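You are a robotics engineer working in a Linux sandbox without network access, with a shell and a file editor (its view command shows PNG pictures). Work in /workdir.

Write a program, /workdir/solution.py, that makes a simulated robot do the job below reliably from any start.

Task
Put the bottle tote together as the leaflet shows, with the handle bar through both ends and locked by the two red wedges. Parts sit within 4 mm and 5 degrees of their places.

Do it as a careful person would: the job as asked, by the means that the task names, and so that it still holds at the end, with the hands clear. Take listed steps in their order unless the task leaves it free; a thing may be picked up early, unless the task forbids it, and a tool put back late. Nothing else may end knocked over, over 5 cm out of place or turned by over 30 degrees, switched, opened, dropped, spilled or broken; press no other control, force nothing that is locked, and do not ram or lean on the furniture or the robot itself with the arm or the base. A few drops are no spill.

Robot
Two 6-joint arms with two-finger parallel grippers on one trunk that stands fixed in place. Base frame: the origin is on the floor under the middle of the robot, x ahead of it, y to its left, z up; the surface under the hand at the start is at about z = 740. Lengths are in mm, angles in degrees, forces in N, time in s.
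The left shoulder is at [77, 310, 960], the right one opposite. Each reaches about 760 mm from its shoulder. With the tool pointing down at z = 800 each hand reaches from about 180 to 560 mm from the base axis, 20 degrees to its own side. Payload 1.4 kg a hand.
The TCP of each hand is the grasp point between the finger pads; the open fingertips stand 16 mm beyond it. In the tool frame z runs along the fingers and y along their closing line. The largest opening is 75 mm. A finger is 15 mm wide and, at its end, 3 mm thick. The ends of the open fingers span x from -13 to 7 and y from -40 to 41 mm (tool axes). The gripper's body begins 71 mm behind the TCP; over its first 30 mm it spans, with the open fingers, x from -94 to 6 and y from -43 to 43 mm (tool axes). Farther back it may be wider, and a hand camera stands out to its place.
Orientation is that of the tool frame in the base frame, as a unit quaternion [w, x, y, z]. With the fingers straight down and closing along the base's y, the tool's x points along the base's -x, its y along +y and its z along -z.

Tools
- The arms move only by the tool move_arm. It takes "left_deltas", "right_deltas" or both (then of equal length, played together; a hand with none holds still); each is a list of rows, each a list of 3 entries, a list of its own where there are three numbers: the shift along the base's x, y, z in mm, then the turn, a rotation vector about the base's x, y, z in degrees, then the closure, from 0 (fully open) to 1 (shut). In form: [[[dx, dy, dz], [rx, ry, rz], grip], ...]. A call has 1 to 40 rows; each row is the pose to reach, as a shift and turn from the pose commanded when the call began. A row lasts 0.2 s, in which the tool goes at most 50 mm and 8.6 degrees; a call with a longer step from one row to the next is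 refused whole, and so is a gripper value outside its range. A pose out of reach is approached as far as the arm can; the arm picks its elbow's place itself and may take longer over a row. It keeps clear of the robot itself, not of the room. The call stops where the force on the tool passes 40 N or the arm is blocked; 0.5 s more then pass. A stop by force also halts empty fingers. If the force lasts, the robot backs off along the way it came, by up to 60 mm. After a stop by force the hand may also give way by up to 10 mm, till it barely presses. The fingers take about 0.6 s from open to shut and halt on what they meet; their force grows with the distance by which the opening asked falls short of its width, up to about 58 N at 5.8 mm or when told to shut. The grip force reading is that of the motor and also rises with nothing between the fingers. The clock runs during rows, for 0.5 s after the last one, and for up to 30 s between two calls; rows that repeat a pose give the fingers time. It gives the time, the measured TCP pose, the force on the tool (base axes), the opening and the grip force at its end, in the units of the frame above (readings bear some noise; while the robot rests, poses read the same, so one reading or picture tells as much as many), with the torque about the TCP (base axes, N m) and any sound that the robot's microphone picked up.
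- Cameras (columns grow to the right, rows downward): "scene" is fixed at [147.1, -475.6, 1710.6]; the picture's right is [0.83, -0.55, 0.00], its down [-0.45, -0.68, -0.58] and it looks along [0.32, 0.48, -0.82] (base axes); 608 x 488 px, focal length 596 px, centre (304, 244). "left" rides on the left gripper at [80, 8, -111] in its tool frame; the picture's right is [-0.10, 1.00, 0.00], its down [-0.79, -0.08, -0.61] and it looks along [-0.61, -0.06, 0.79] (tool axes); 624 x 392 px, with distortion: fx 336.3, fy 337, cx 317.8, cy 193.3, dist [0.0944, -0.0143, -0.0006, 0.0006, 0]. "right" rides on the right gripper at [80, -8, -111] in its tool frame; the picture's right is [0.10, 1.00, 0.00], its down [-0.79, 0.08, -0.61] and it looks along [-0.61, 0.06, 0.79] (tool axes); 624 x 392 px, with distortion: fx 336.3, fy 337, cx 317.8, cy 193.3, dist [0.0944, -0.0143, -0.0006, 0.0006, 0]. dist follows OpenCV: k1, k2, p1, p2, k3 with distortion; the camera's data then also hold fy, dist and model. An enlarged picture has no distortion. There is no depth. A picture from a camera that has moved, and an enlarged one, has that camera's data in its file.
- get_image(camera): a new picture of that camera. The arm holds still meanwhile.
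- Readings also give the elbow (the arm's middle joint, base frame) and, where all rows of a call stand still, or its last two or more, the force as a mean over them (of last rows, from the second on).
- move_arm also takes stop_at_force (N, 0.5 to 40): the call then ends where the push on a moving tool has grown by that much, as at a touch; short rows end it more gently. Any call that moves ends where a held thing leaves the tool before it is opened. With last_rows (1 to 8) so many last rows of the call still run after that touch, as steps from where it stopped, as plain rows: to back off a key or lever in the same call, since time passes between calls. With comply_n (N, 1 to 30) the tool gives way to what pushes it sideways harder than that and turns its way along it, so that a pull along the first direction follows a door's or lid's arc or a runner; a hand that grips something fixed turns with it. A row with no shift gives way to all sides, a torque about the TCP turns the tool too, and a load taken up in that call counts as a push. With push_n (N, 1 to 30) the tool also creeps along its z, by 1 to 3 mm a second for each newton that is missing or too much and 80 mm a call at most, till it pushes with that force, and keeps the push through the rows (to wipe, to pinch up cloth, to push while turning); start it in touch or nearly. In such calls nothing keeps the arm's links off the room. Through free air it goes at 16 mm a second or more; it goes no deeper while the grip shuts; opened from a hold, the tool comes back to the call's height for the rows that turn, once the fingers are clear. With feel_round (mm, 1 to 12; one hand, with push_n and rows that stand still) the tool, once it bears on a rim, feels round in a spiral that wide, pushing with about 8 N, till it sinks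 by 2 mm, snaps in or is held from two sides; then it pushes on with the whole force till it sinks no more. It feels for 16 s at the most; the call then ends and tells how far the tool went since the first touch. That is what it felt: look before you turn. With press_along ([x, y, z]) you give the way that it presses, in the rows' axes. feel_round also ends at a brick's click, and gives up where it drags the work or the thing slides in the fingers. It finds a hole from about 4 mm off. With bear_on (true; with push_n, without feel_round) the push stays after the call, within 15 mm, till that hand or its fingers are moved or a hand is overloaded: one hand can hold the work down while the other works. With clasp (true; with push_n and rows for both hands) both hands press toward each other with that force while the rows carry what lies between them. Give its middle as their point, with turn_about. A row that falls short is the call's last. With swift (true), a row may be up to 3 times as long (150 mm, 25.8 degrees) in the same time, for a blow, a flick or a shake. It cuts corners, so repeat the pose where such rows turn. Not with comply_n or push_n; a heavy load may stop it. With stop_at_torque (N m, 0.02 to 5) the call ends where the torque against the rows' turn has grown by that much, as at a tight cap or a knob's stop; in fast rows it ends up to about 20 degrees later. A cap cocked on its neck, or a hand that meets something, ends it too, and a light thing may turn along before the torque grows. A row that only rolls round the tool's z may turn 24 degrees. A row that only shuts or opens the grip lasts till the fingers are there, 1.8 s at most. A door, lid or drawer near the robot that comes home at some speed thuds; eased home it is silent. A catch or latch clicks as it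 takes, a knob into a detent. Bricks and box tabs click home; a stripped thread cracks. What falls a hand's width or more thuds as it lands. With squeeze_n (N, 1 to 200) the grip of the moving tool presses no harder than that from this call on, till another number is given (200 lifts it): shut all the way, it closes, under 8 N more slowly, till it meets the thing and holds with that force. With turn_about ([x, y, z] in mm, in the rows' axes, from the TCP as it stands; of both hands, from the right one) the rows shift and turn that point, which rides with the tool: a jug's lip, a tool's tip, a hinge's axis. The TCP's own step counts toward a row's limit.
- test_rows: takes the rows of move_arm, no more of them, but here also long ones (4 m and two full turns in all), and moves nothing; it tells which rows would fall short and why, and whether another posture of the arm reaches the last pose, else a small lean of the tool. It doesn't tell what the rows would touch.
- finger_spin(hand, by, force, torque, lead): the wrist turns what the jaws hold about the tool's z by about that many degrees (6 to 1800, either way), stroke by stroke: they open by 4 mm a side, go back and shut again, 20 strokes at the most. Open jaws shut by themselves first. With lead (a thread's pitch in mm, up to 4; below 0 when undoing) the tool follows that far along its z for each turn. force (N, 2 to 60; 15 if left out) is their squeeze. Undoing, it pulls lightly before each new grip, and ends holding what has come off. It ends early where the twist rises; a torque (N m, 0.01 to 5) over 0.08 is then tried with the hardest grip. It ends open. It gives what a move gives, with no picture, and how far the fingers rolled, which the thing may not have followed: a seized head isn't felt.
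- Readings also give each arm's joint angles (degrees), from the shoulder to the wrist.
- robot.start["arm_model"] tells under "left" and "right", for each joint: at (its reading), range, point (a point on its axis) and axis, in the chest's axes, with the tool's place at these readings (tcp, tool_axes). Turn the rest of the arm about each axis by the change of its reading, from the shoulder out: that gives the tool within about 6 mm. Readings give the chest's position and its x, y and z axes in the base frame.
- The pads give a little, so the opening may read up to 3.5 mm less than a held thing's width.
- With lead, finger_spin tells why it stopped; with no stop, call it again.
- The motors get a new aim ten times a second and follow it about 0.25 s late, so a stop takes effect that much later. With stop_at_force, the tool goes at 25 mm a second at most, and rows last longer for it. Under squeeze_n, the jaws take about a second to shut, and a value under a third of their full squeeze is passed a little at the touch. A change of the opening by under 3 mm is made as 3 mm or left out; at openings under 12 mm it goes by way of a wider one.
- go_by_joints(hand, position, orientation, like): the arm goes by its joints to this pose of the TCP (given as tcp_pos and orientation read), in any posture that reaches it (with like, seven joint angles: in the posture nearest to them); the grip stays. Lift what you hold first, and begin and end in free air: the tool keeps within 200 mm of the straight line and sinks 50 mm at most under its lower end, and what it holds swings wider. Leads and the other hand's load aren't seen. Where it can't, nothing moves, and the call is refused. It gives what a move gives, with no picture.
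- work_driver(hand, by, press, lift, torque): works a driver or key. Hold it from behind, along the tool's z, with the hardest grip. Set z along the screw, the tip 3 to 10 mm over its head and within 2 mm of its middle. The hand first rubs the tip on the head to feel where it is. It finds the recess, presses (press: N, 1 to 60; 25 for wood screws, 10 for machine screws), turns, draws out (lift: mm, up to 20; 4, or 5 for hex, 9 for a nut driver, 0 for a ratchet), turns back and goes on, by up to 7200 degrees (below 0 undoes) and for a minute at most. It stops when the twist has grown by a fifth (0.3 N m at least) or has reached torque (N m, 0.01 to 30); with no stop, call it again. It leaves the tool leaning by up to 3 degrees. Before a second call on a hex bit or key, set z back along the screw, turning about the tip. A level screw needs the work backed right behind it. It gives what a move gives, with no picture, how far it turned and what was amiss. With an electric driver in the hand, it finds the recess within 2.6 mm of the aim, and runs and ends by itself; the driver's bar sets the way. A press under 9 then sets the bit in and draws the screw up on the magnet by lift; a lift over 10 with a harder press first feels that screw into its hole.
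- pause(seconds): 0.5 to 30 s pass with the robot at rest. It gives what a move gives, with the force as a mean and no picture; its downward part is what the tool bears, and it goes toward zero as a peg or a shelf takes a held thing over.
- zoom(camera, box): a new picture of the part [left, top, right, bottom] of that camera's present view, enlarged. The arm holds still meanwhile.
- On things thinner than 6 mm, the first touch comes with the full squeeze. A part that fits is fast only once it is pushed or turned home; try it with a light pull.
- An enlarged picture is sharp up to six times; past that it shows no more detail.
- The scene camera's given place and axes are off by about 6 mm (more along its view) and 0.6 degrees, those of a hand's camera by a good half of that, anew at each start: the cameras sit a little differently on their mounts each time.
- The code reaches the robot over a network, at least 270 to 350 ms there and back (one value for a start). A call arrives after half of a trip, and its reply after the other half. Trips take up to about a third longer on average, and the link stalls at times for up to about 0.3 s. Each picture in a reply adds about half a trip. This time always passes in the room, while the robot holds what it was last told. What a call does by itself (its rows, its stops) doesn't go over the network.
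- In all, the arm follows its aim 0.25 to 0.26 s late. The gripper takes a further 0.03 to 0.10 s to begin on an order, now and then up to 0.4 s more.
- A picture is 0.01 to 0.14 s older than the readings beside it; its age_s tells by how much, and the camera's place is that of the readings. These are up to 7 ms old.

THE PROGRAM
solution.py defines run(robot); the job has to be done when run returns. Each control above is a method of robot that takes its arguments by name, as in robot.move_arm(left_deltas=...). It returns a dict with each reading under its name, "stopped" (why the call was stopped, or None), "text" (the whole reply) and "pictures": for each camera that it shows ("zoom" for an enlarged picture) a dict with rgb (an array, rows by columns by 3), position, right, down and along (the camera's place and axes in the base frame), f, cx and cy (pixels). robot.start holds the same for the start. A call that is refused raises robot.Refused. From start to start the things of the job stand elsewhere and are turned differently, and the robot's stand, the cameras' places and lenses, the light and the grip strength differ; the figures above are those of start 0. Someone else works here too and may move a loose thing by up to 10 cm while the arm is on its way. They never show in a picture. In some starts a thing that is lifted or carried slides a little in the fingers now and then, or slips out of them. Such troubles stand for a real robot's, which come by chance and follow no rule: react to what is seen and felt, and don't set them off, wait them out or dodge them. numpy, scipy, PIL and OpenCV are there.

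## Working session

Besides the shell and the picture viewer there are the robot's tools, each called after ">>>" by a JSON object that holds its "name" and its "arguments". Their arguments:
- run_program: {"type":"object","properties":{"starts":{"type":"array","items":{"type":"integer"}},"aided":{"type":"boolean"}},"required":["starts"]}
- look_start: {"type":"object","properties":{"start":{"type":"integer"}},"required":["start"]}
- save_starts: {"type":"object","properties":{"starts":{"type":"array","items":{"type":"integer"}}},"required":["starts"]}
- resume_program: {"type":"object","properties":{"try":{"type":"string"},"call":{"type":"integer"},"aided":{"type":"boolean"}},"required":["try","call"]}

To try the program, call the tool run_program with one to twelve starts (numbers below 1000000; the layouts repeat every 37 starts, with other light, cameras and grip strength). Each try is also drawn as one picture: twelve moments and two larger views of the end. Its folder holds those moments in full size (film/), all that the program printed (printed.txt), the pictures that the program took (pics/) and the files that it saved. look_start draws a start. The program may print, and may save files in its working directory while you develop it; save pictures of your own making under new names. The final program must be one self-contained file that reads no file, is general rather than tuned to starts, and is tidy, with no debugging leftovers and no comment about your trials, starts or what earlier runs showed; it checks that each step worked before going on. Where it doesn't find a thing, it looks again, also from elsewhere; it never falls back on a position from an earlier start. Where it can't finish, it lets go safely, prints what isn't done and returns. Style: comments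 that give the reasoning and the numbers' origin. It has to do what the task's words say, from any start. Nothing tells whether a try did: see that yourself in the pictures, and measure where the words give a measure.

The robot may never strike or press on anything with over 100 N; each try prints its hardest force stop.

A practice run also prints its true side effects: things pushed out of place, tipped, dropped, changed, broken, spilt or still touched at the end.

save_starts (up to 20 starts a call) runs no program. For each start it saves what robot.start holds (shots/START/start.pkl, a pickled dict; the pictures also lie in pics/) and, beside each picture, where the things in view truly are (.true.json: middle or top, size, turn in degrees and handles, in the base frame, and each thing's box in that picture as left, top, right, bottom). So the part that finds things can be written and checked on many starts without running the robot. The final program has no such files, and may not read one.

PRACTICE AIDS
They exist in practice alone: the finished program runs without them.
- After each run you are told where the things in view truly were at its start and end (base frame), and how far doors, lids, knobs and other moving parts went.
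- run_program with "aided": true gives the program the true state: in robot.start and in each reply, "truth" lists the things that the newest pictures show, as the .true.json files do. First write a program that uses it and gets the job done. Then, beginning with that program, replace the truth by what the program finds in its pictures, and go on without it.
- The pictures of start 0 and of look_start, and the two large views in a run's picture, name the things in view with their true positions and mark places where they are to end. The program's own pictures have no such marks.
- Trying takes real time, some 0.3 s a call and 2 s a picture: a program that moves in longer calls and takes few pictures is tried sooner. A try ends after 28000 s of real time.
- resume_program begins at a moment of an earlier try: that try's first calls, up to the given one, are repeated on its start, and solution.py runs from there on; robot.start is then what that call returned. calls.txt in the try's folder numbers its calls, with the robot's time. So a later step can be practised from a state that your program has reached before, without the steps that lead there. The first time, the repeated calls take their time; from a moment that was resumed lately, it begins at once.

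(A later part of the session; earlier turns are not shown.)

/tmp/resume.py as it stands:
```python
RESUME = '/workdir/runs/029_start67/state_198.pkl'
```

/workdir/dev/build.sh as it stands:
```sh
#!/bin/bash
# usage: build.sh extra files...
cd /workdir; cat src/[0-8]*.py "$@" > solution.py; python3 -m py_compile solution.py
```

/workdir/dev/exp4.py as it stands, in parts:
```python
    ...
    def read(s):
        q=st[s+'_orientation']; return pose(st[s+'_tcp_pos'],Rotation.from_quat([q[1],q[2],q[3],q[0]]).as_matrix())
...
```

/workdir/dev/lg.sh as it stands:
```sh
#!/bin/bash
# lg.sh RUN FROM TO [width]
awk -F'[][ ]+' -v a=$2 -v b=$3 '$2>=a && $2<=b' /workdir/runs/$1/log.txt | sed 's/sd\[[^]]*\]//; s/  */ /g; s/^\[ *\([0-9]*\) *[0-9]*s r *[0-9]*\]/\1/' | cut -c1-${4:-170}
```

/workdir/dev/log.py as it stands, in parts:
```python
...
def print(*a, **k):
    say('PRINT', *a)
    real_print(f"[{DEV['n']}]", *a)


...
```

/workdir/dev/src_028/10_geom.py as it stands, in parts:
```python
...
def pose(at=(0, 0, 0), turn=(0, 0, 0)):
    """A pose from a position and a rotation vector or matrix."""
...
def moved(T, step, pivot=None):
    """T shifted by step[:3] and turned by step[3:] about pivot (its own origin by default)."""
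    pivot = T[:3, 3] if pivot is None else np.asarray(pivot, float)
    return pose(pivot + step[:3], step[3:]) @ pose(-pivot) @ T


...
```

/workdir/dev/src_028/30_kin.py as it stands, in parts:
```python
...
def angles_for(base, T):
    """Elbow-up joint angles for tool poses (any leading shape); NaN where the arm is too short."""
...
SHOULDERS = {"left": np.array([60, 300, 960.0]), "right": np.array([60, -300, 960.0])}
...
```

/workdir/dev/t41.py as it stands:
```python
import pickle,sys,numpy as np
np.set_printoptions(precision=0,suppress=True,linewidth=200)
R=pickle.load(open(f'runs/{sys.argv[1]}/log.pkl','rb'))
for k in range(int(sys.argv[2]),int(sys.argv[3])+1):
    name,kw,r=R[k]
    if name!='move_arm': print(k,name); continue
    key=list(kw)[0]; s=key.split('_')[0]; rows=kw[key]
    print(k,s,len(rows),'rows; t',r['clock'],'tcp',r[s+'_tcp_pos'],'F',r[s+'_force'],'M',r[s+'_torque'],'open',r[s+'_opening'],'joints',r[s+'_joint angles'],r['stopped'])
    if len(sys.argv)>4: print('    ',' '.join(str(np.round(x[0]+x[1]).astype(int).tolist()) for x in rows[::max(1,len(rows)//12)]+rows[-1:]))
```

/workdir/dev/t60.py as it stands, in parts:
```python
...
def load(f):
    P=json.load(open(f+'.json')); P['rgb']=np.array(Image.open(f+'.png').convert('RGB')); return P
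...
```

```bash
cd /workdir && cat src/60_eyes.py
```

```text
# ---------------------------------------------------------------------------
# What the robot knows of its bench, and how it keeps that true.
# ---------------------------------------------------------------------------

BOARD_HEIGHT = 755                                    # the table's 740 mm and the board's 15
PARKED = np.array([62, 0, 0, 80, 0, 0.0])             # of the left arm: swung out beside the table
IN_FINGERS = doubt((2.5, 1, 2.5), (1, 2.5, 1))        # in tool axes: the pads fix a part in three ways only
IN_JOINT = doubt((0.5, 0.5, 0.2), (0.7, 0.5, 0.4))    # a seated part may shift and rock within its play
IN_FRAME = doubt((0.3, 0.3, 0.02), (0.02, 0.02, 0.15))  # the floor has 1 mm of room in its frame
LYING = doubt((3, 3, 1), (2, 2, 2))
SCENE_SHAKE = doubt(0.3, 0.02)                        # what the survey leaves open of the scene camera's pose


def ball(centre, radius):
    return centre + radius * np.vstack([np.eye(3), -np.eye(3)])


class Bench:
    """The robot, the board and the parts, each with the pose in which it was last seen."""

    def __init__(self, robot):
        self.robot = robot
        self.floor = Body("floor", FLOOR)
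        self.fixtures = [self.floor] + [Body("fixture", solid) for solid in (BOARD, HOLDERS, TABLE, PROPS)]
        self.parts = [Body(name, solid, T) for name, (solid, T) in STORED.items()]
        self.jobs = leaflet()
        self.trunk = Body("trunk", TRUNK)
        self.arms = [Arm(robot, side, self.trunk.T) for side in SHOULDERS]
        self.robot_bodies = [self.trunk] + self.arms[0].bodies + self.arms[1].bodies
        picture = robot.start["pictures"]["scene"]
        self.scene = Camera("scene", placement(picture), self.trunk, picture)

    @property
    def bodies(self):
        return self.fixtures + [part for part in self.parts if not part.lost]

    @property
    def seated(self):
        return [job.part for job in self.jobs if job.part and not job.part.lost]

    @property
    def holder(self):
        return next((arm for arm in self.arms if arm.load), None)

    def to_seat(self, part, job):
        """The step that would put the part exactly in its place."""
        return min((step_between(part.T, self.floor.T @ seat, part.centre) for seat in job.seats), key=np.linalg.norm)

    def other(self, arm):
        return self.arms[arm is self.arms[0]]

    def obstacles(self, without=None, arm=None):
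        """All that stands on the bench; for an arm that is to move, also the other arm and its load."""
        bodies = [self.trunk] + [body for body in self.bodies if body is not without and body.parent is None]
        if arm:
            other = self.other(arm)
            bodies += other.bodies + [other.load] * (other.load not in (None, without))
        return Obstacles([(body.solid, body.T) for body in bodies])

    # -- moving about ---------------------------------------------------------

    def travel(self, arm, angles, opening=None, margin=Route.MARGIN):
        """Go through free air to the joint angles; by a narrower way where there is no wide one."""
        if leeway(angles) <= 0:
            raise NoWay(f"the {arm.side} arm can't reach there")
        widest = arm.opening if arm.load or opening is None else max(opening, arm.opening)
        obstacles = self.obstacles(arm=arm)
        for share in (1, 0.7, 0.45):
            rows = Route(arm, angles, widest, obstacles, share * margin).rows()
            if rows:
                return arm.fly(rows, opening)
        raise NoWay(f"there is no free way for the {arm.side} arm")

    def go_to_first(self, arm, choices, margin):
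        """Take an empty hand to the cheapest of some (cost, joint angles) that it can get to; whether it did."""
        for _, angles in sorted(choices, key=lambda choice: choice[0])[:3]:
            with suppress(Trouble):
                self.travel(arm, angles, WIDE_OPEN, margin)
                return True
        return False

    def parked(self, arm):
        return PARKED * (1 if arm.side == "left" else -1, 1, 1, 1, 1, 1)

    def park(self, arm):
        if not arm.load and np.abs(arm.angles - self.parked(arm)).max() > 5:
            self.travel(arm, self.parked(arm), margin=35)

    # -- looking --------------------------------------------------------------

    def picture(self, camera, around=None):
        """A list of one new view, enlarged to the given points; none if they can't be seen."""
        if around is None:
            picture = self.robot.get_image(camera=camera.name)["pictures"][camera.name]
        else:
            window = camera.window(around)
            if window is None:
                return []
            picture = self.robot.zoom(camera=camera.name, box=window)["pictures"]["zoom"]
        return [View(camera, picture, self.robot_bodies)]

    def place_camera(self, arm, view, steady):
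        """Put the hand where its view matches the steady bodies; the covariance of that, or None if it doesn't."""
        start, best = arm.local, (0, arm.local, None, 0)
        for wider in (0, 1.5, 3.5):
            arm.local = start
            fit = Fit([view], self.bodies, {arm: arm.doubt() + doubt(1.6 * wider, 0.4 * wider)}, steady)
            count, share = fit.support()
            # A wide search finds chance matches too, so it has to do much better.
            if count >= max(1.15 * best[0], 40 if wider else 20) and share >= (0.55 if wider else 0.35):
                best = (count, arm.local, fit.cover, wider)
            if share > 0.7 or fit.sought() < 50:
                break
        _, arm.local, cover, wider = best
        arm.distrust(wider)
        return cover

    def scene_view(self, around):
        """The scene camera's view of the points, as a list of one; none if the robot hides them or the view doesn't
        match the fixtures even when they may have crept by a few millimetres."""
        eye, surveyed = self.scene.T[:3, 3], self.scene.local
        if (cast(eye, around - eye, self.robot_bodies)[0] > 1).mean() > 0.4:
            views = self.picture(self.scene, around)
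            for spread in (SCENE_SHAKE, doubt(2, 0.05)):
                fit = Fit(views, self.bodies, {self.scene: spread}, self.fixtures)
                if fit.sought() < 30 or fit.support()[1] > 0.55:
                    return views
                self.scene.local = surveyed
        return []

    def follow(self, part, views, fit):
        """Look farther for a seated part whose edges the fit misses; whether it was found to lean or to have moved."""
        count, share = fit.support([part])
        if share > 0.6 or fit.sought([part]) < 20:
            return False
        before = part.T
        spread = doubt_about(part.T, doubt((1.5, 1.5, 0.8), (5, 0.7, 1)), part.centre)
        found, share = Fit(views, fit.bodies, {part: spread}, [part]).support()
        if found > 1.25 * count + 5 and share > 0.6:
            return True
        part.T = before
        return False

    def look(self, arms, around=None, part=None, spread=None, thorough=False):
        """Take pictures and bring the hands, the tote and a sought part (with its covariance) up to date."""
        for job in self.jobs:
            if job.part in self.seated:
                # Gravity settles a part on its seat; without this pull the errors of many looks would add up.
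                pull = self.to_seat(job.part, job) * (0.2, 0.2, 0.6, 0.2, 0.2, 0.2)
                job.part.T = moved(job.part.T, pull, job.part.centre)
        bodies = self.bodies
        steady = [body for body in bodies if body is not part and body.parent is None]
        expected = {arm: arm.local for arm in arms}
        views, free, placed, sure = [], {}, {}, []
        for arm in arms:
            own = self.picture(arm.camera, around) if around is not None else []
            if not own or not arm.sighted and own[0].f > 1.3 * arm.camera.whole.f:
                own = self.picture(arm.camera) + own
            cover = self.place_camera(arm, own[0], steady)
            free[arm] = arm.doubt()
            placed[arm] = free[arm] if cover is None else 4 * cover
            sure += [arm] * (cover is not None)
            views += own
        surveyed = self.scene.local
        if around is not None:
            views += self.scene_view(around)
            free[self.scene] = SCENE_SHAKE
        if self.seated:
            free.update({self.floor: IN_FRAME, **{other: IN_JOINT for other in self.seated}})
        if part:
            seek(part, spread, views, bodies, placed, thorough)
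            free[part] = spread
        wanted = steady + [part]
        fit = Fit(views, bodies, free, wanted, search=False, expected=expected)
        if sure and any([self.follow(other, views, fit) for other in self.seated if other is not part]):
            fit = Fit(views, bodies, free, wanted, search=False, expected=expected)
        fit.learn_tints()
        self.scene.local = surveyed  # fitted to one small patch after another, it would drift off elsewhere
        for arm in arms:
            if arm in sure or part and self.shown(part, fit):
                arm.learn(fit.doubt_of(arm))
            else:
                arm.refresh()
        if sure:
            for other in self.parts:
                # It should be in plain view and isn't there: it has been knocked or moved.
                other.lost |= other in steady and fit.sought([other]) >= 30 and fit.support([other])[1] < 0.25
        return fit

    def shown(self, part, fit):
        """Whether the fit's pictures bear out that the part is where it is believed to be, and it has room there."""
        count, share = fit.support([part])
        inside = apply(part.T, part.solid.filling[:200])
        overlap = sum((body.solid.distance(apply(inv(body.T), inside)) < -1).mean()
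                      for body in fit.bodies if body is not part)
        # The holes in the wedges' holder aren't modelled, and a fifth of a wedge is in them.
        return count >= 6 and share >= 0.6 and overlap < (0.4 if part.solid is WEDGE else 0.2)

    def board_view(self):
        """The scene camera may stand so far off that the board's edges are too short unless they are enlarged."""
        return (self.picture(self.scene, 1.15 * BOARD.corners) or self.picture(self.scene))[0]

    def place_robot(self, spread, least):
        """Search the scene camera's picture for the board, and place the robot relative to it; whether the least
        number of its stretches was found.  spread: the covariance of the camera's own pose."""
        given, before, self.trunk.T = self.scene.local, self.trunk.T, np.eye(4)
        for stand in likely_stands(*self.picture(self.scene), self.bodies, BOARD_HEIGHT):
            self.trunk.pivot = inv(stand)[:3, 3]
            self.stand_at(stand)
            free = {self.trunk: doubt((12, 12, 2), (0.01, 0.01, 2)), self.scene: spread}
            fit = Fit([self.board_view()], self.bodies, free)
            count, share = fit.support()
            if count >= least and share >= 0.4:
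                self.stand_at(self.trunk.T)
                fit.learn_tints()
                return True
            self.scene.local = given
        self.stand_at(before)
        return False

    def follow_board(self):
        """The board lies loose, and something that caught on it may have moved it over the table."""
        before, view = self.trunk.T, self.board_view().frozen()
        count, share = Fit([view], self.bodies, {view.camera: SCENE_SHAKE}).support()
        if share < 0.6 and self.place_robot(SCENE_SHAKE, max(60, 1.3 * count)):
            for body in self.fixtures:
                if body.solid in (TABLE, PROPS):
                    body.T = self.trunk.T @ inv(before) @ body.T

    def find_board(self):
        """The scene camera's given pose is off by about 6 mm and 0.6 degrees, so it is fitted along with the board."""
        for attempt in range(3):
            if self.place_robot(doubt(7, 0.6), 60):
                return
            # The arms may hide the board: raise them and swing them out, further each time.
            for arm in self.arms:
                out = self.parked(arm) * (1 + attempt / 3, 1, 1, 1, 1, 1) - 15 * np.eye(6)[1]
                raised = np.r_[arm.angles[0], out[1:]]
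                arm.move(np.vstack([np.linspace(arm.angles, raised, 12)[1:], np.linspace(raised, out, 20)]))
        raise DeadEnd("the board with the tote's parts isn't to be seen")

    def stand_at(self, T):
        self.trunk.T = T
        for arm in self.arms:
            arm.stand = T
            arm.refresh()

    def overview(self, arm, focus):
        """A picture from well above the focus, from where the arm's errors are least known; a list of one or none."""
        obstacles, choices = self.obstacles(arm=arm), []
        for angles in vantages(arm, focus, (300, 380), steepest=0.6)[:40]:
            with arm.imagined_at(angles):
                news = np.linalg.slogdet(arm.doubt())[1]
                high = arm.T[2, 3] > 130  # above whatever may lie about
            if high and obstacles.gap(arm.shape(angles, WIDE_OPEN), 50) >= 50:
                choices.append((np.linalg.norm((angles - arm.angles) * Arm.LEVERS) / 400 - news, angles))
        if not self.go_to_first(arm, choices, 45):
            return []
        fit = self.look([arm])
        return [fit.views[0].frozen()] if arm.sighted else []

    def survey(self):
        """Get to know both arms' errors from a few pictures each, and see where every part is."""
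        self.find_board()
        views = []
        for arm, side in zip(self.arms, (1, -1)):
            for focus in ((0, 200), (30, 300), (0, 60), (0, 280), (40, 160)):
                views += self.overview(arm, np.array([focus[0], side * focus[1], 20]))
            self.park(arm)
        overhead = [view for y in (-280, 0, 280) for view in self.picture(self.scene, ball(np.array([30, y, 30]), 170))]
        Fit(overhead, self.bodies, {self.scene: doubt(3, 0.2)}).learn_tints()
        views += [view.frozen() for view in overhead]
        Fit(views, self.bodies, {self.floor: doubt((1, 1, 0.1), (0.05, 0.05, 0.4))}, [self.floor])
        # A part that no view can show is taken to be in its holder; it is looked at before it is touched.
        fits = [Fit(views, self.bodies, {part: LYING}, [part]) for part in self.parts]
        for part, fit in zip(self.parts, fits):
            part.lost |= fit.sought() >= 16 and not (self.shown(part, fit) and fit.weakest(part)[1] > 0.5)
        for part in self.parts:
            if part.lost:
                self.find(part, views)

    def spot(self, part, views, least):
        """Whether the views show the least share of a lost part's edges, where it last was or where its colour is.

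        It stays lost as long as they leave its distance open, as a far camera does on its own."""
        def guesses():
            yield [last]
            yield likely_poses(part.solid, views, self.bodies)

        def along(T, mm, roll):
            """Colour leaves the most doubt along a part and about its long axis."""
            spread = doubt(mm + mm * part.solid.long_axis, np.maximum(mm / 2, roll * part.solid.long_axis))
            return doubt_about(pose(turn=T[:3, :3]), spread, np.zeros(3))

        bodies, last = self.bodies + [part], part.T
        for poses in guesses():
            rough = []
            for part.T in poses:
                for mm, roll in ((7, 12), (5, 5), (2, 2))[part.T is last:]:
                    fit = Fit(views, bodies, {part: along(part.T, mm, roll)}, [part])
                rough.append((2 * fit.support()[0] - fit.sought(), len(rough), part.T))
            fits = []
            for _, _, part.T in sorted(rough, reverse=True)[:3]:
                fit = seek(part, along(part.T, 2, 2), views, bodies, thorough=True)
                count, share = fit.support()
                if share > least and count >= 10 + part.solid.radius / 6 and self.shown(part, fit):
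                    fits.append(fit)
            if fits:
                part.T = best = max(fits, key=lambda fit: fit.score).pose
                cover = Fit(views, bodies, {part: doubt(15, 15)}, [part], search=False).cover
                part.T, part.lost = best, np.diag(cover)[:3].max() > 3.5 ** 2
                return True
        part.T = last
        return False

    def views_of(self, focus):
        """New views of a place on the table from every camera that is free."""
        views = []
        for arm in sorted(self.arms, key=lambda arm: np.linalg.norm(arm.links(arm.angles)[0][:3, 3] - focus)):
            if not arm.load:
                self.park(self.other(arm))
                views += self.overview(arm, focus)
        return views + [view.frozen() for view in self.picture(self.scene, ball(focus, 220))]

    def find(self, part, views=()):
        """Search for a lost part: in the given views, then around where it was last seen, then all over the table."""
        views, places = list(views), [part.centre] * 2 + list(box((0, -160, 130), (0, -300, 300), (0,)))
        for attempt in range(len(places) + 3):
            # At a part's true pose some 90 % of its edges are found, in deep shadow 70 %.
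            if views and self.spot(part, views[-14:], 0.72 if attempt < 3 else 0.6):
                places.insert(0, part.centre)
            if not part.lost or not places:
                break
            views += self.views_of(places.pop(0) * (1, 1, 0))
        return not part.lost

    def post_watcher(self, worker, sweep, angles, focus, mates=(), elsewhere=False):
        """Put the free hand where its camera adds the most to what the others see of the worker's load and its mates.

        sweep: the joint angles through which the worker will go; angles: those at which it matters."""
        watcher, part = self.other(worker), worker.load
        sweep = Obstacles([placed for row in sweep for placed in worker.shape(row, WIDE_OPEN / 2)
                           + [(part.solid, worker.links(row)[-1] @ part.local)]])
        frames = [watcher.camera, worker.camera, part, *mates]
        weights = np.r_[np.zeros(12), np.tile(np.diag(doubt(1, 1.3)), 1 + len(mates))]  # a degree is 1.3 mm at a joint

        def news(camera):
            """About every 25 mm of a clear edge is a measurement to 0.2 mm, or to half a pixel of the enlargement."""
            view = copy.copy(camera.whole)
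            view.screens = self.robot_bodies
            marks = Marks(view, self.bodies, self.bodies)
            slopes = marks.slopes(frames) / marks.scale[:, None]
            worth = (np.linalg.norm(marks.span, axis=1) / marks.scale / 25 * np.where(marks.alike, 0.25, 1)
                     * (np.linalg.norm(marks.point - focus, axis=1) < 170) / (0.2 ** 2 + (0.22 / marks.scale) ** 2))
            return slopes.T * worth @ slopes

        obstacles, choices = self.obstacles(), []
        with worker.imagined_at(angles):
            known = inv(block_diag(doubt(2, 0.4), doubt(2, 0.4), doubt(2, 2), *[IN_JOINT] * len(mates)))
            known += news(worker.camera)
            for row in vantages(watcher, focus, (230, 300, 400)):
                shape = watcher.shape(row, WIDE_OPEN)
                if elsewhere and np.linalg.norm(shape[2][1][:3, 3] - watcher.T[:3, 3]) < 110:
                    continue
                if len(choices) < 70 and sweep.gap(shape, 35) >= 35 and obstacles.gap(shape, 30) >= 30:
                    with watcher.imagined_at(row):
                        left = np.diag(inv(known + news(watcher.camera) + news(self.scene))) @ weights
                    choices.append((left, row))
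        if self.go_to_first(watcher, choices, 28):
            return [watcher]
        self.park(watcher)
        return []
```

```bash
cd /workdir && python3 dev/t41.py 030_start67 0 12 v | cut -c1-330; ls runs/030_start67/film | head -20; sed -n 190,212p runs/030_start67/calls.txt | cut -c1-200
```

```text
0 start
1 left 23 rows; t 572.9 tcp [499.7, 73.4, 910.3] F [-2.1, 1.8, -0.7] M [-0.07, -0.17, -0.01] open 29.7 joints [31.8, 59.1, 0.0, 31.9, 83.3, 90.4, -58.2] None
     [6, 0, 2, 1, 0, 2] [12, 0, 3, 1, 1, 3] [21, -1, 4, 2, 2, 6] [33, -4, 5, 3, 3, 9] [45, -6, 6, 4, 4, 13] [57, -7, 5, 5, 5, 16] [69, -9, 3, 6, 6, 19] [80, -9, 0, 6, 7, 23] [91, -10, -3, 7, 7, 26] [101, -10, -7, 8, 8, 29] [111, -9, -12, 9, 9, 33] [121, -8, -18, 10, 10, 36] [128, -7, -23, 11, 10, 39] [136, -6, -29, 11, 11, 42] [
2 left 8 rows; t 575.3 tcp [466.1, 74.0, 933.0] F [1.1, 0.7, 0.7] M [0.03, 0.02, 0.03] open 29.7 joints [33.5, 48.4, 0.0, 46.4, 81.7, 88.5, -65.6] None
     [-2, 0, 0, 0, 0, 0] [-1, -2, 4, -1, 0, -1] [-4, -7, 10, -2, -1, -4] [-8, -9, 16, -2, -1, -6] [-12, -11, 21, -3, -1, -8] [-17, -13, 27, -4, -2, -10] [-17, -13, 27, -4, -2, -10] [-17, -13, 27, -4, -2, -10] [-17, -13, 27, -4, -2, -10]
3 zoom
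4 left 7 rows; t 580.0 tcp [489.2, 88.1, 904.0] F [-0.2, 1.2, -1.0] M [-0.09, -0.13, -0.01] open 29.7 joints [34.1, 59.0, 0.0, 35.7, 84.3, 100.1, -55.2] None
     [1, 5, -8, 2, 0, 2] [3, 9, -13, 5, 0, 4] [6, 15, -20, 8, 0, 6] [8, 21, -27, 11, -1, 8] [10, 26, -32, 13, -2, 10] [10, 26, -32, 13, -2, 10] [10, 26, -32, 13, -2, 10] [10, 26, -32, 13, -2, 10]
5 left 8 rows; t 582.5 tcp [465.7, 72.6, 931.3] F [0.7, -0.7, 0.7] M [0.01, 0.03, 0.0] open 29.7 joints [33.7, 48.9, 0.0, 45.7, 82.1, 88.6, -65.4] None
     [-1, 2, 2, 0, 0, 0] [-1, -6, 7, -3, 0, -2] [-3, -11, 14, -7, 1, -5] [-6, -17, 21, -10, 1, -7] [-8, -21, 26, -12, 2, -9] [-10, -24, 30, -13, 2, -10] [-10, -24, 30, -13, 2, -10] [-10, -24, 30, -13, 2, -10] [-10, -24, 30, -13, 2, -10]
6 zoom
7 left 7 rows; t 587.5 tcp [481.9, 82.8, 896.1] F [0.1, -0.4, 0.1] M [-0.02, 0.03, 0.03] open 29.7 joints [31.9, 57.9, 0.0, 37.7, 83.7, 90.6, -57.9] None
     [3, 1, -9, 1, 0, 2] [6, 4, -17, 2, 1, 4] [10, 7, -27, 3, 1, 7] [15, 11, -39, 4, 2, 10] [15, 12, -40, 4, 2, 10] [15, 12, -40, 4, 2, 10] [15, 12, -40, 4, 2, 10] [15, 12, -40, 4, 2, 10]
8 zoom
9 get_image
10 zoom
11 zoom
12 left 5 rows; t 599.1 tcp [478.4, 101.1, 886.2] F [-0.7, 0.8, -0.2] M [-0.04, -0.02, 0.0] open 29.7 joints [33.4, 58.9, 0.0, 40.5, 84.2, 99.8, -56.0] None
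     [-3, 4, -3, 3, 0, 0] [-4, 12, -6, 8, -1, 0] [-4, 16, -6, 10, -2, 0] [-4, 16, -6, 10, -2, 0] [-4, 16, -6, 10, -2, 0] [-4, 16, -6, 10, -2, 0]
00_0s.png
01_47s.png
02_92s.png
03_157s.png
04_225s.png
05_361s.png
06_482s.png
07_688s.png
08_951s.png
09_1185s.png
10_1397s.png
11_1620s.png
190 535.1 s move_arm
191 542.6 s move_arm
192 547.7 s move_arm
193 548.0 s get_image
194 552.9 s move_arm
195 558.7 s move_arm
196 564.1 s move_arm
197 564.4 s get_image
198 564.9 s zoom
199 572.9 s move_arm
200 575.3 s move_arm
201 575.6 s zoom
202 580.0 s move_arm
203 582.5 s move_arm
204 582.8 s zoom
205 587.5 s move_arm
206 587.8 s zoom
207 588.3 s get_image
208 588.9 s zoom
209 594.8 s zoom
210 599.1 s move_arm
211 599.4 s zoom
212 600.1 s zoom
```

```bash
cd /workdir && cat src/30_kin.py; python3 - <<'E'
import pickle,glob
f=sorted(glob.glob('shots/*/start.pkl'))[0]
s=pickle.load(open(f,'rb'))
for j in s['arm_model']['left']['joints'] if 'joints' in s['arm_model']['left'] else s['arm_model']['left'].items(): print(j)
E
```

```text
# ---------------------------------------------------------------------------
# The arm: a turning base, three parallel pitch joints, a wrist yaw and a roll.
# Link lengths and ranges are those of robot.start["arm_model"]; the angles are
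# counted so that one set of formulas serves both arms.
# ---------------------------------------------------------------------------

UPPER_ARM, FOREARM, WRIST_LINK = np.array([0, 0, 264.0]), np.array([245.0, 0, 60]), np.array([74.0, 0, 0])
TOOL_ON_WRIST = pose((166.3, 0, -44), (0, 90, 0))
# The elbow's limit is set 14 degrees short of the straight arm, which leaves 4 mm of reach for corrections.
LIMITS = np.array([(-148, 148), (-88, 118), (-62, 85), (-88, 88), (-88, 88), (-118, 118)], float)
JOINT_AXES = np.array([Z, Y, Y, Y, Z, X])
LINKS = np.array([(0, 0, 0), (20, 0, 0), UPPER_ARM, FOREARM, WRIST_LINK, (0, 0, 0)])


def chain(base, angles):
    """Poses of the six joints and of the tool."""
    turns = Rotation.from_rotvec(JOINT_AXES * np.reshape(angles, (6, 1)), degrees=True).as_matrix()
    poses = [pose(base)]
    for link, turn in zip(LINKS, turns):
        poses.append(poses[-1] @ pose(link, turn))
    return poses[1:] + [poses[-1] @ TOOL_ON_WRIST]


def angles_for(base, T):
    """Elbow-up joint angles for tool poses (any leading shape); NaN where the arm is too short."""
    wrist = T @ inv(TOOL_ON_WRIST)
    x, y, z = np.moveaxis(wrist[..., :3, 3] - base, -1, 0)
    swing = np.arctan2(y, x)
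    c, s = np.cos(swing)[..., None], np.sin(swing)[..., None]
    out, side = c * wrist[..., 0, :3] + s * wrist[..., 1, :3], c * wrist[..., 1, :3] - s * wrist[..., 0, :3]
    pitch = np.arctan2(-wrist[..., 2, 0], out[..., 0])
    pitch = np.where(pitch < -np.pi / 2, pitch + 2 * np.pi, pitch)
    r, h = np.hypot(x, y) - LINKS[1, 0] - WRIST_LINK[0] * np.cos(pitch), z + WRIST_LINK[0] * np.sin(pitch)
    a, b = UPPER_ARM[2], np.linalg.norm(FOREARM)
    with np.errstate(invalid="ignore"):
        bend = np.arccos((r * r + h * h - a * a - b * b) / (2 * a * b))
    shoulder = np.arctan2(r, h) - np.arctan2(b * np.sin(bend), a + b * np.cos(bend))
    elbow = bend - np.arctan2(FOREARM[0], FOREARM[2])
    return np.degrees(np.stack([swing, shoulder, elbow, pitch - shoulder - elbow,
                                np.arcsin(np.clip(side[..., 0], -1, 1)), np.arctan2(-side[..., 2], side[..., 1])], -1))


def leeway(angles):
    """Degrees to the nearest joint limit; very negative out of reach."""
    return np.nan_to_num(np.minimum(angles - LIMITS[:, 0], LIMITS[:, 1] - angles), nan=-99).min(-1)


def finger(side):
    """A finger with its inner face at y = 0, from its sections (z, back edge, thickness)."""
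    sections = [box((back, 6.5), (0, side * thick), (z,))
                for z, back, thick in ((16, -4.5, 3), (-12, -28, 6.5), (-46, -63, 19), (-53, -94, 22), (-62, -94, 22))]
    return Solid([np.vstack(pair) for pair in zip(sections, sections[1:])], "robot", outlined=False)


# The robot's shape, measured in enlarged pictures: the fingers closely, the rest a little too large.
FINGERS = [finger(1), finger(-1)]
PALM = Solid([box((-95, 8), (-43, 43), (-86, -62)), box((-95, -15), (-29, 29), (-112, -86)),
              box((-73, -15), (-29, 29), (-192, -112)), box((-15, 72), (-12, 12), (-128, -114)),
              box((70, 105), (-22, 22), (-137, -101))], "robot", outlined=False)
LIMBS = [Solid([piece], "robot", outlined=False) for piece in (
    box((-35, 35), (-42, 42), (130, 300)),
    np.vstack([box((-38, 38), (-45, 45), (-35, 92)), box((210, 278), (-40, 40), (28, 92))]),
    np.vstack([box((-32, 32), (-40, 40), (-32, 32)), box((42, 106), (-32, 32), (-32, 82))]))]
TRUNK = Solid([box((-90, 155), (-445, 445), (600, 900)), box((-95, -20), (-35, 35), (900, 1380)),
               box((-95, 90), (-70, 70), (1380, 1700))]
              + both(box((15, 115), (255, 345), (900, 1000)), flip=(1, -1, 1)), "robot", outlined=False)
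SHOULDERS = {"left": np.array([60, 300, 960.0]), "right": np.array([60, -300, 960.0])}
WIDE_OPEN = 75.0


def hand_at(T, opening):
    return [(solid, shifted(T, side * T[:3, 1] * opening / 2)) for solid, side in zip(FINGERS, (1, -1))] + [(PALM, T)]


('at', [-31.18, 5.42, 0.01, 94.98, 79.17, 90.68, -31.13])
('range', [[-148.0, 173.0], [-88.0, 118.0], [0.0, 0.0], [2.0, 175.0], [-88.0, 88.0], [2.0, 178.0], [-118.0, 118.0]])
('point', [[60.0, 300.0, -40.9], [77.1, 310.3, 0.0], [77.1, 310.3, 0.0], [98.4, 323.2, 262.8], [313.9, 453.6, 277.6], [348.1, 474.4, 203.9], [314.3, 454.4, 168.3]])
('axis', [[0.0, 0.0, -1.0], [-0.5178, 0.8555, 0.0], [0.0, 0.0, 0.0], [-0.5178, 0.8555, 0.0], [-0.5178, 0.8555, 0.0], [0.8555, 0.5178, 0.0074], [-0.0002, -0.014, 0.9999]])
('slides', [False, False, False, False, False, False, False])
('tcp', [270.4, 456.2, 37.3])
('tool_axes', [[-1.0, -0.001, -0.0002], [-0.001, 0.9999, 0.014], [0.0002, 0.014, -0.9999]])
```

```bash
cd /workdir && dev/lg.sh 029_start67 186 210 200 | grep -v "^[0-9]* *look" | head -30; python3 dev/t41.py 029_start67 188 202 | cut -c1-230; cat dev/resume.sh; grep -n "RESUME" -A25 dev/log.py | head -60
```

```text
198 spot short divider True 3 [-193.4 -80. 19.6] yaw -45.1 up [0.2 0. ] 
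198 long divider TAKE left long divider cost 5.0 act 0.0 at [-52. 0. 81.] z [0.0, 0.0, -1.0] x [-1. 0. -0.] open 30 back 30.0
201 PRINT the left arm can't reach there
202 PRINT there is no grasp that gets the long divider to its place
208 spot long divider True 3 [ 5.6 -1. 48.1] yaw -90.1 up [ 9.9 -0.1] 
208 PRINT there is no grasp that gets the long divider to its place
188 left 2 rows; t 531.1 tcp [294.8, -65.8, 797.4] F [-0.3, 0.3, 1.6] M [-0.03, -0.03, 0.0] open 7.3 joints [58.3, 35.1, 0.0, 102.4, 19.8, 95.7, 12.5] None
189 left 2 rows; t 532.5 tcp [293.6, -65.6, 794.8] F [-0.3, 0.2, 1.0] M [-0.01, -0.02, -0.01] open 24.5 joints [58.4, 35.3, 0.0, 102.7, 19.3, 95.6, 12.4] None
190 left 9 rows; t 535.1 tcp [277.7, -49.0, 850.3] F [1.1, -0.8, -0.4] M [0.02, 0.01, -0.02] open 24.5 joints [59.0, 25.3, 0.0, 104.1, 28.3, 95.7, 12.9] None
191 left 32 rows; t 542.6 tcp [184.4, 530.6, 1040.3] F [-0.4, 0.7, -0.2] M [0.0, 0.02, 0.01] open 24.5 joints [-61.6, -0.1, 0.0, 90.0, 80.3, 90.1, -0.1] None
192 right 20 rows; t 547.7 tcp [315.3, -200.8, 943.4] F [-1.0, 0.4, -0.6] M [0.0, 0.01, 0.0] open 74.5 joints [-15.0, 10.2, 0.0, 131.0, 60.7, 34.3, 93.9] None
193 get_image
194 right 19 rows; t 552.9 tcp [181.1, -532.2, 1042.9] F [-1.1, 1.0, 0.2] M [0.01, 0.02, -0.01] open 74.5 joints [-62.3, -0.2, 0.0, 89.5, 80.7, 90.1, -0.2] None
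195 left 23 rows; t 558.7 tcp [332.8, 352.9, 1032.5] F [-1.1, 0.0, 0.3] M [0.03, -0.01, 0.0] open 74.9 joints [-5.1, -7.1, 0.0, 99.5, 70.7, 88.5, -47.8] None
196 left 23 rows; t 564.1 tcp [320.7, 78.2, 978.4] F [0.3, 0.7, -0.1] M [0.04, -0.01, 0.0] open 74.9 joints [42.2, -2.2, 0.0, 109.0, 56.4, 79.2, -102.7] None
197 get_image
198 zoom
199 left 24 rows; t 573.6 tcp [487.2, 91.5, 880.0] F [-1.3, 1.0, -0.2] M [-0.05, -0.01, 0.03] open 29.7 joints [30.3, 60.2, 0.0, 36.9, 83.8, 89.2, -59.7] None
200 zoom
201 zoom
202 zoom
#!/bin/bash
# usage: resume.sh runs/013_start0 101
cd /workdir; echo "RESUME = '/workdir/$1/state_$(printf %03d $2).pkl'" > /tmp/resume.py; dev/build.sh dev/log.py "${@:3}" /tmp/resume.py
172:RESUME = None
173-LIMIT = 900
174-
175-
176-def run(robot):
177-    DEV['file'] = open('log.txt', 'w')
178-    try:
179-        recorder = Recorder(robot)
180-        DEV['start'] = DEV['replies'][0][2]
181:        if RESUME:
182:            state = pickle.load(open(RESUME, 'rb'))
183-            DEV['start'], DEV['n'] = state['start'], state['n']
184-            recorder.start = dict(state['start'], pictures={k: dict(p, rgb=cv2.imdecode(p['rgb'], 1)) for k, p in state['start']['pictures'].items()})
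185-            Bench.survey = lambda self: restore(self, state)
186-        real_run(recorder)
187-    except Exception:
188-        say(traceback.format_exc())
189-        real_print(DEV['n'], traceback.format_exc()[-300:])
190-    finally:
191-        pickle.dump(DEV['replies'], open('log.pkl', 'wb'))
192-    say('END')
```

```bash
cd /workdir && cat > dev/t60.py <<'E'
import pickle,glob,numpy as np
np.set_printoptions(precision=1,suppress=True,linewidth=200)
J=[];M=[]
for f in sorted(glob.glob('runs/02[2-9]_start*/log.pkl')):
    R=pickle.load(open(f,'rb'))
    for k,(name,kw,r) in enumerate(R):
        if name!='move_arm' or not isinstance(r,dict): continue
        s=list(kw)[0].split('_')[0]
        J.append(r[s+'_joint angles']); M.append(np.linalg.norm(r[s+'_torque']))
J=np.array(J);M=np.array(M)
print(len(J))
for j in (0,1,3,4,5,6):
    v=np.sort(J[:,j]); print(j,v[[0,3,10,30,100]],v[[-100,-30,-10,-3,-1]])
h,e=np.histogram(J[:,4],np.arange(76,90,0.5)); print(list(zip(e,h)))
for lo in np.arange(78,88,1): 
    m=(J[:,4]>=lo)&(J[:,4]<lo+1)
    if m.any(): print(lo,m.sum(),np.median(M[m]),np.percentile(M[m],90))
E
python3 dev/t60.py; grep -n "leeway\|LIMITS" src/*.py
```

```text
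10574
0 [-76.2 -74.  -62.9 -62.5 -62.2] [68.1 75.3 83.4 87.  89.3]
1 [-71.6 -54.6 -45.7 -36.  -25.7] [73.3 76.1 77.7 78.9 82.5]
3 [22.9 25.4 27.  30.8 34.2] [160.3 164.8 168.  169.7 170.4]
4 [-87.6 -86.8 -84.3 -81.8 -76.9] [83.1 85.4 86.9 87.6 88.7]
5 [ 7.8  8.4 11.1 13.6 18.8] [150.1 154.5 159.6 162.8 163.4]
6 [-116.5 -114.8 -113.4 -111.4 -104.9] [108.9 112.1 113.5 114.4 114.5]
[(np.float64(76.0), np.int64(52)), (np.float64(76.5), np.int64(52)), (np.float64(77.0), np.int64(45)), (np.float64(77.5), np.int64(41)), (np.float64(78.0), np.int64(33)), (np.float64(78.5), np.int64(32)), (np.float64(79.0), np.int64(64)), (np.float64(79.5), np.int64(166)), (np.float64(80.0), np.int64(563)), (np.float64(80.5), np.int64(125)), (np.float64(81.0), np.int64(23)), (np.float64(81.5), np.int64(35)), (np.float64(82.0), np.int64(33)), (np.float64(82.5), np.int64(41)), (np.float64(83.0), np.int64(18)), (np.float64(83.5), np.int64(15)), (np.float64(84.0), np.int64(17)), (np.float64(84.5), np.int64(19)), (np.float64(85.0), np.int64(9)), (np.float64(85.5), np.int64(2)), (np.float64(86.0), np.int64(14)), (np.float64(86.5), np.int64(4)), (np.float64(87.0), np.int64(4)), (np.float64(87.5), np.int64(2)), (np.float64(88.0), np.int64(1)), (np.float64(88.5), np.int64(1)), (np.float64(89.0), np.int64(0))]
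78 65 0.042426406871192854 0.09401547186501363
79 230 0.034641016151377546 0.06090927677565295
80 688 0.033166247903554 0.05744562646538029
81 58 0.03741657386773942 0.1045920088120272
82 74 0.07736253816492747 0.20796561212362155
83 33 0.053851648071345036 0.10999619579028203
84 36 0.04182873156368473 0.09072853093923494
85 11 0.03605551275463989 0.09110433579144298
86 18 0.034641016151377546 0.05512461179749812
87 6 0.035291410885646704 0.06228291784483826
src/30_kin.py:10:LIMITS = np.array([(-148, 148), (-88, 118), (-62, 85), (-88, 88), (-88, 88), (-118, 118)], float)
src/30_kin.py:43:def leeway(angles):
src/30_kin.py:45:    return np.nan_to_num(np.minimum(angles - LIMITS[:, 0], LIMITS[:, 1] - angles), nan=-99).min(-1)
src/50_plan.py:109:    spare = leeway(arm.angles_for(T))
src/50_plan.py:153:            return obstacles.gap(arm.shape(angles, opening), 18) if leeway(angles) > 0 else -9
src/50_plan.py:364:        return np.clip(np.nan_to_num(nodes, nan=-62), LIMITS[:, 0] + 2, LIMITS[:, 1] - 2)
src/50_plan.py:396:            if (would_be < was - 25 and leeway(new) > 2 and self.spare(new) > 0
src/50_plan.py:433:        spare = np.minimum(leeway(angles), 12) + RANDOM.random(angles.shape[:2])
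src/60_eyes.py:64:        if leeway(angles) <= 0:
src/70_work.py:182:        clear = next((by for by in np.arange(grip.back, 0, -8) if leeway(arm.angles_for(backed(arm.T, by))) > 0), 0)
src/70_work.py:481:        sweep, focus = [row for row in sweep if leeway(row) > -5], self.around(gate).mean(0)
src/70_work.py:482:        if leeway(angles(gate + 3)) > -5:
```

```bash
cd /workdir && cat > dev/t61.py <<'E'
import pickle,sys,numpy as np
sys.path.insert(0,'.')
src=''.join(open(f'src/{n}').read() for n in ('10_geom.py','15_kit.py','20_vision.py','25_search.py','30_kin.py'))
exec(src)
np.set_printoptions(precision=1,suppress=True,linewidth=200)
R=pickle.load(open('runs/030_start67/log.pkl','rb'))
def rd(r,s='left'):
    w,x,y,z=r[s+'_orientation']; return pose(r[s+'_tcp_pos'],Rotation.from_quat([x,y,z,w]).as_matrix())
cmd=rd(R[2][2])
def fw(cmd,row): return moved(cmd,np.r_[row[0],row[1]])
def bw(cmd,row):
    T=cmd.copy(); T[:3,3]-=row[0]; T[:3,:3]=Rotation.from_rotvec(-np.array(row[1]),degrees=True).as_matrix()@T[:3,:3]; return T
c1=bw(cmd,R[2][1]['left_deltas'][-1])
print(1,c1[:3,3],angles_for(SHOULDERS['left'],c1),angles_for(SHOULDERS['left'],rd(R[1][2])), R[1][2]['text'][:300] if 'text' in R[1][2] else '')
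for k in (4,5,7,12):
    cmd=fw(cmd,R[k][1]['left_deltas'][-1])
    print(k,cmd[:3,3],angles_for(SHOULDERS['left'],cmd),angles_for(SHOULDERS['left'],rd(R[k][2])))
E
OMP_NUM_THREADS=1 python3 dev/t61.py
```

```text
1 [482.8  87.4 906. ] [-31.5  59.6 -57.8  88.1   0.8  57.7] [-31.7  58.8 -57.6  83.    0.4  58.3] clock: 572.9
left_tcp_pos: [499.7, 73.4, 910.3]
left_orientation: [0.048, 0.706, 0.706, 0.015]
left_force: [-2.1, 1.8, -0.7]
left_mean force: [-2.66, 1.12, -1.27]
left_torque: [-0.07, -0.17, -0.01]
left_opening: 29.7
left_grasp_force: 0.1
left_joint angles: [31.8, 59.1, 0.0, 31.9, 83.3, 90.4, -58.2]
4 [476.4  99.8 900.7] [-33.9  59.  -52.9  87.3  10.7  54.7] [-34.1  59.  -54.4  84.4  10.1  55.3]
5 [466.8  76.  930.6] [-33.3  48.6 -43.4  81.5  -1.3  65.6] [-33.7  49.  -44.3  82.   -1.4  65.3]
7 [481.9  87.6 890.4] [-31.6  58.6 -52.3  83.9   1.   57.4] [-31.9  57.9 -52.4  83.8   0.5  57.9]
12 [477.9 103.2 884.2] [-33.4  59.1 -49.4  84.2  10.3  55.5] [-33.4  59.  -49.7  84.3   9.8  56. ]
```

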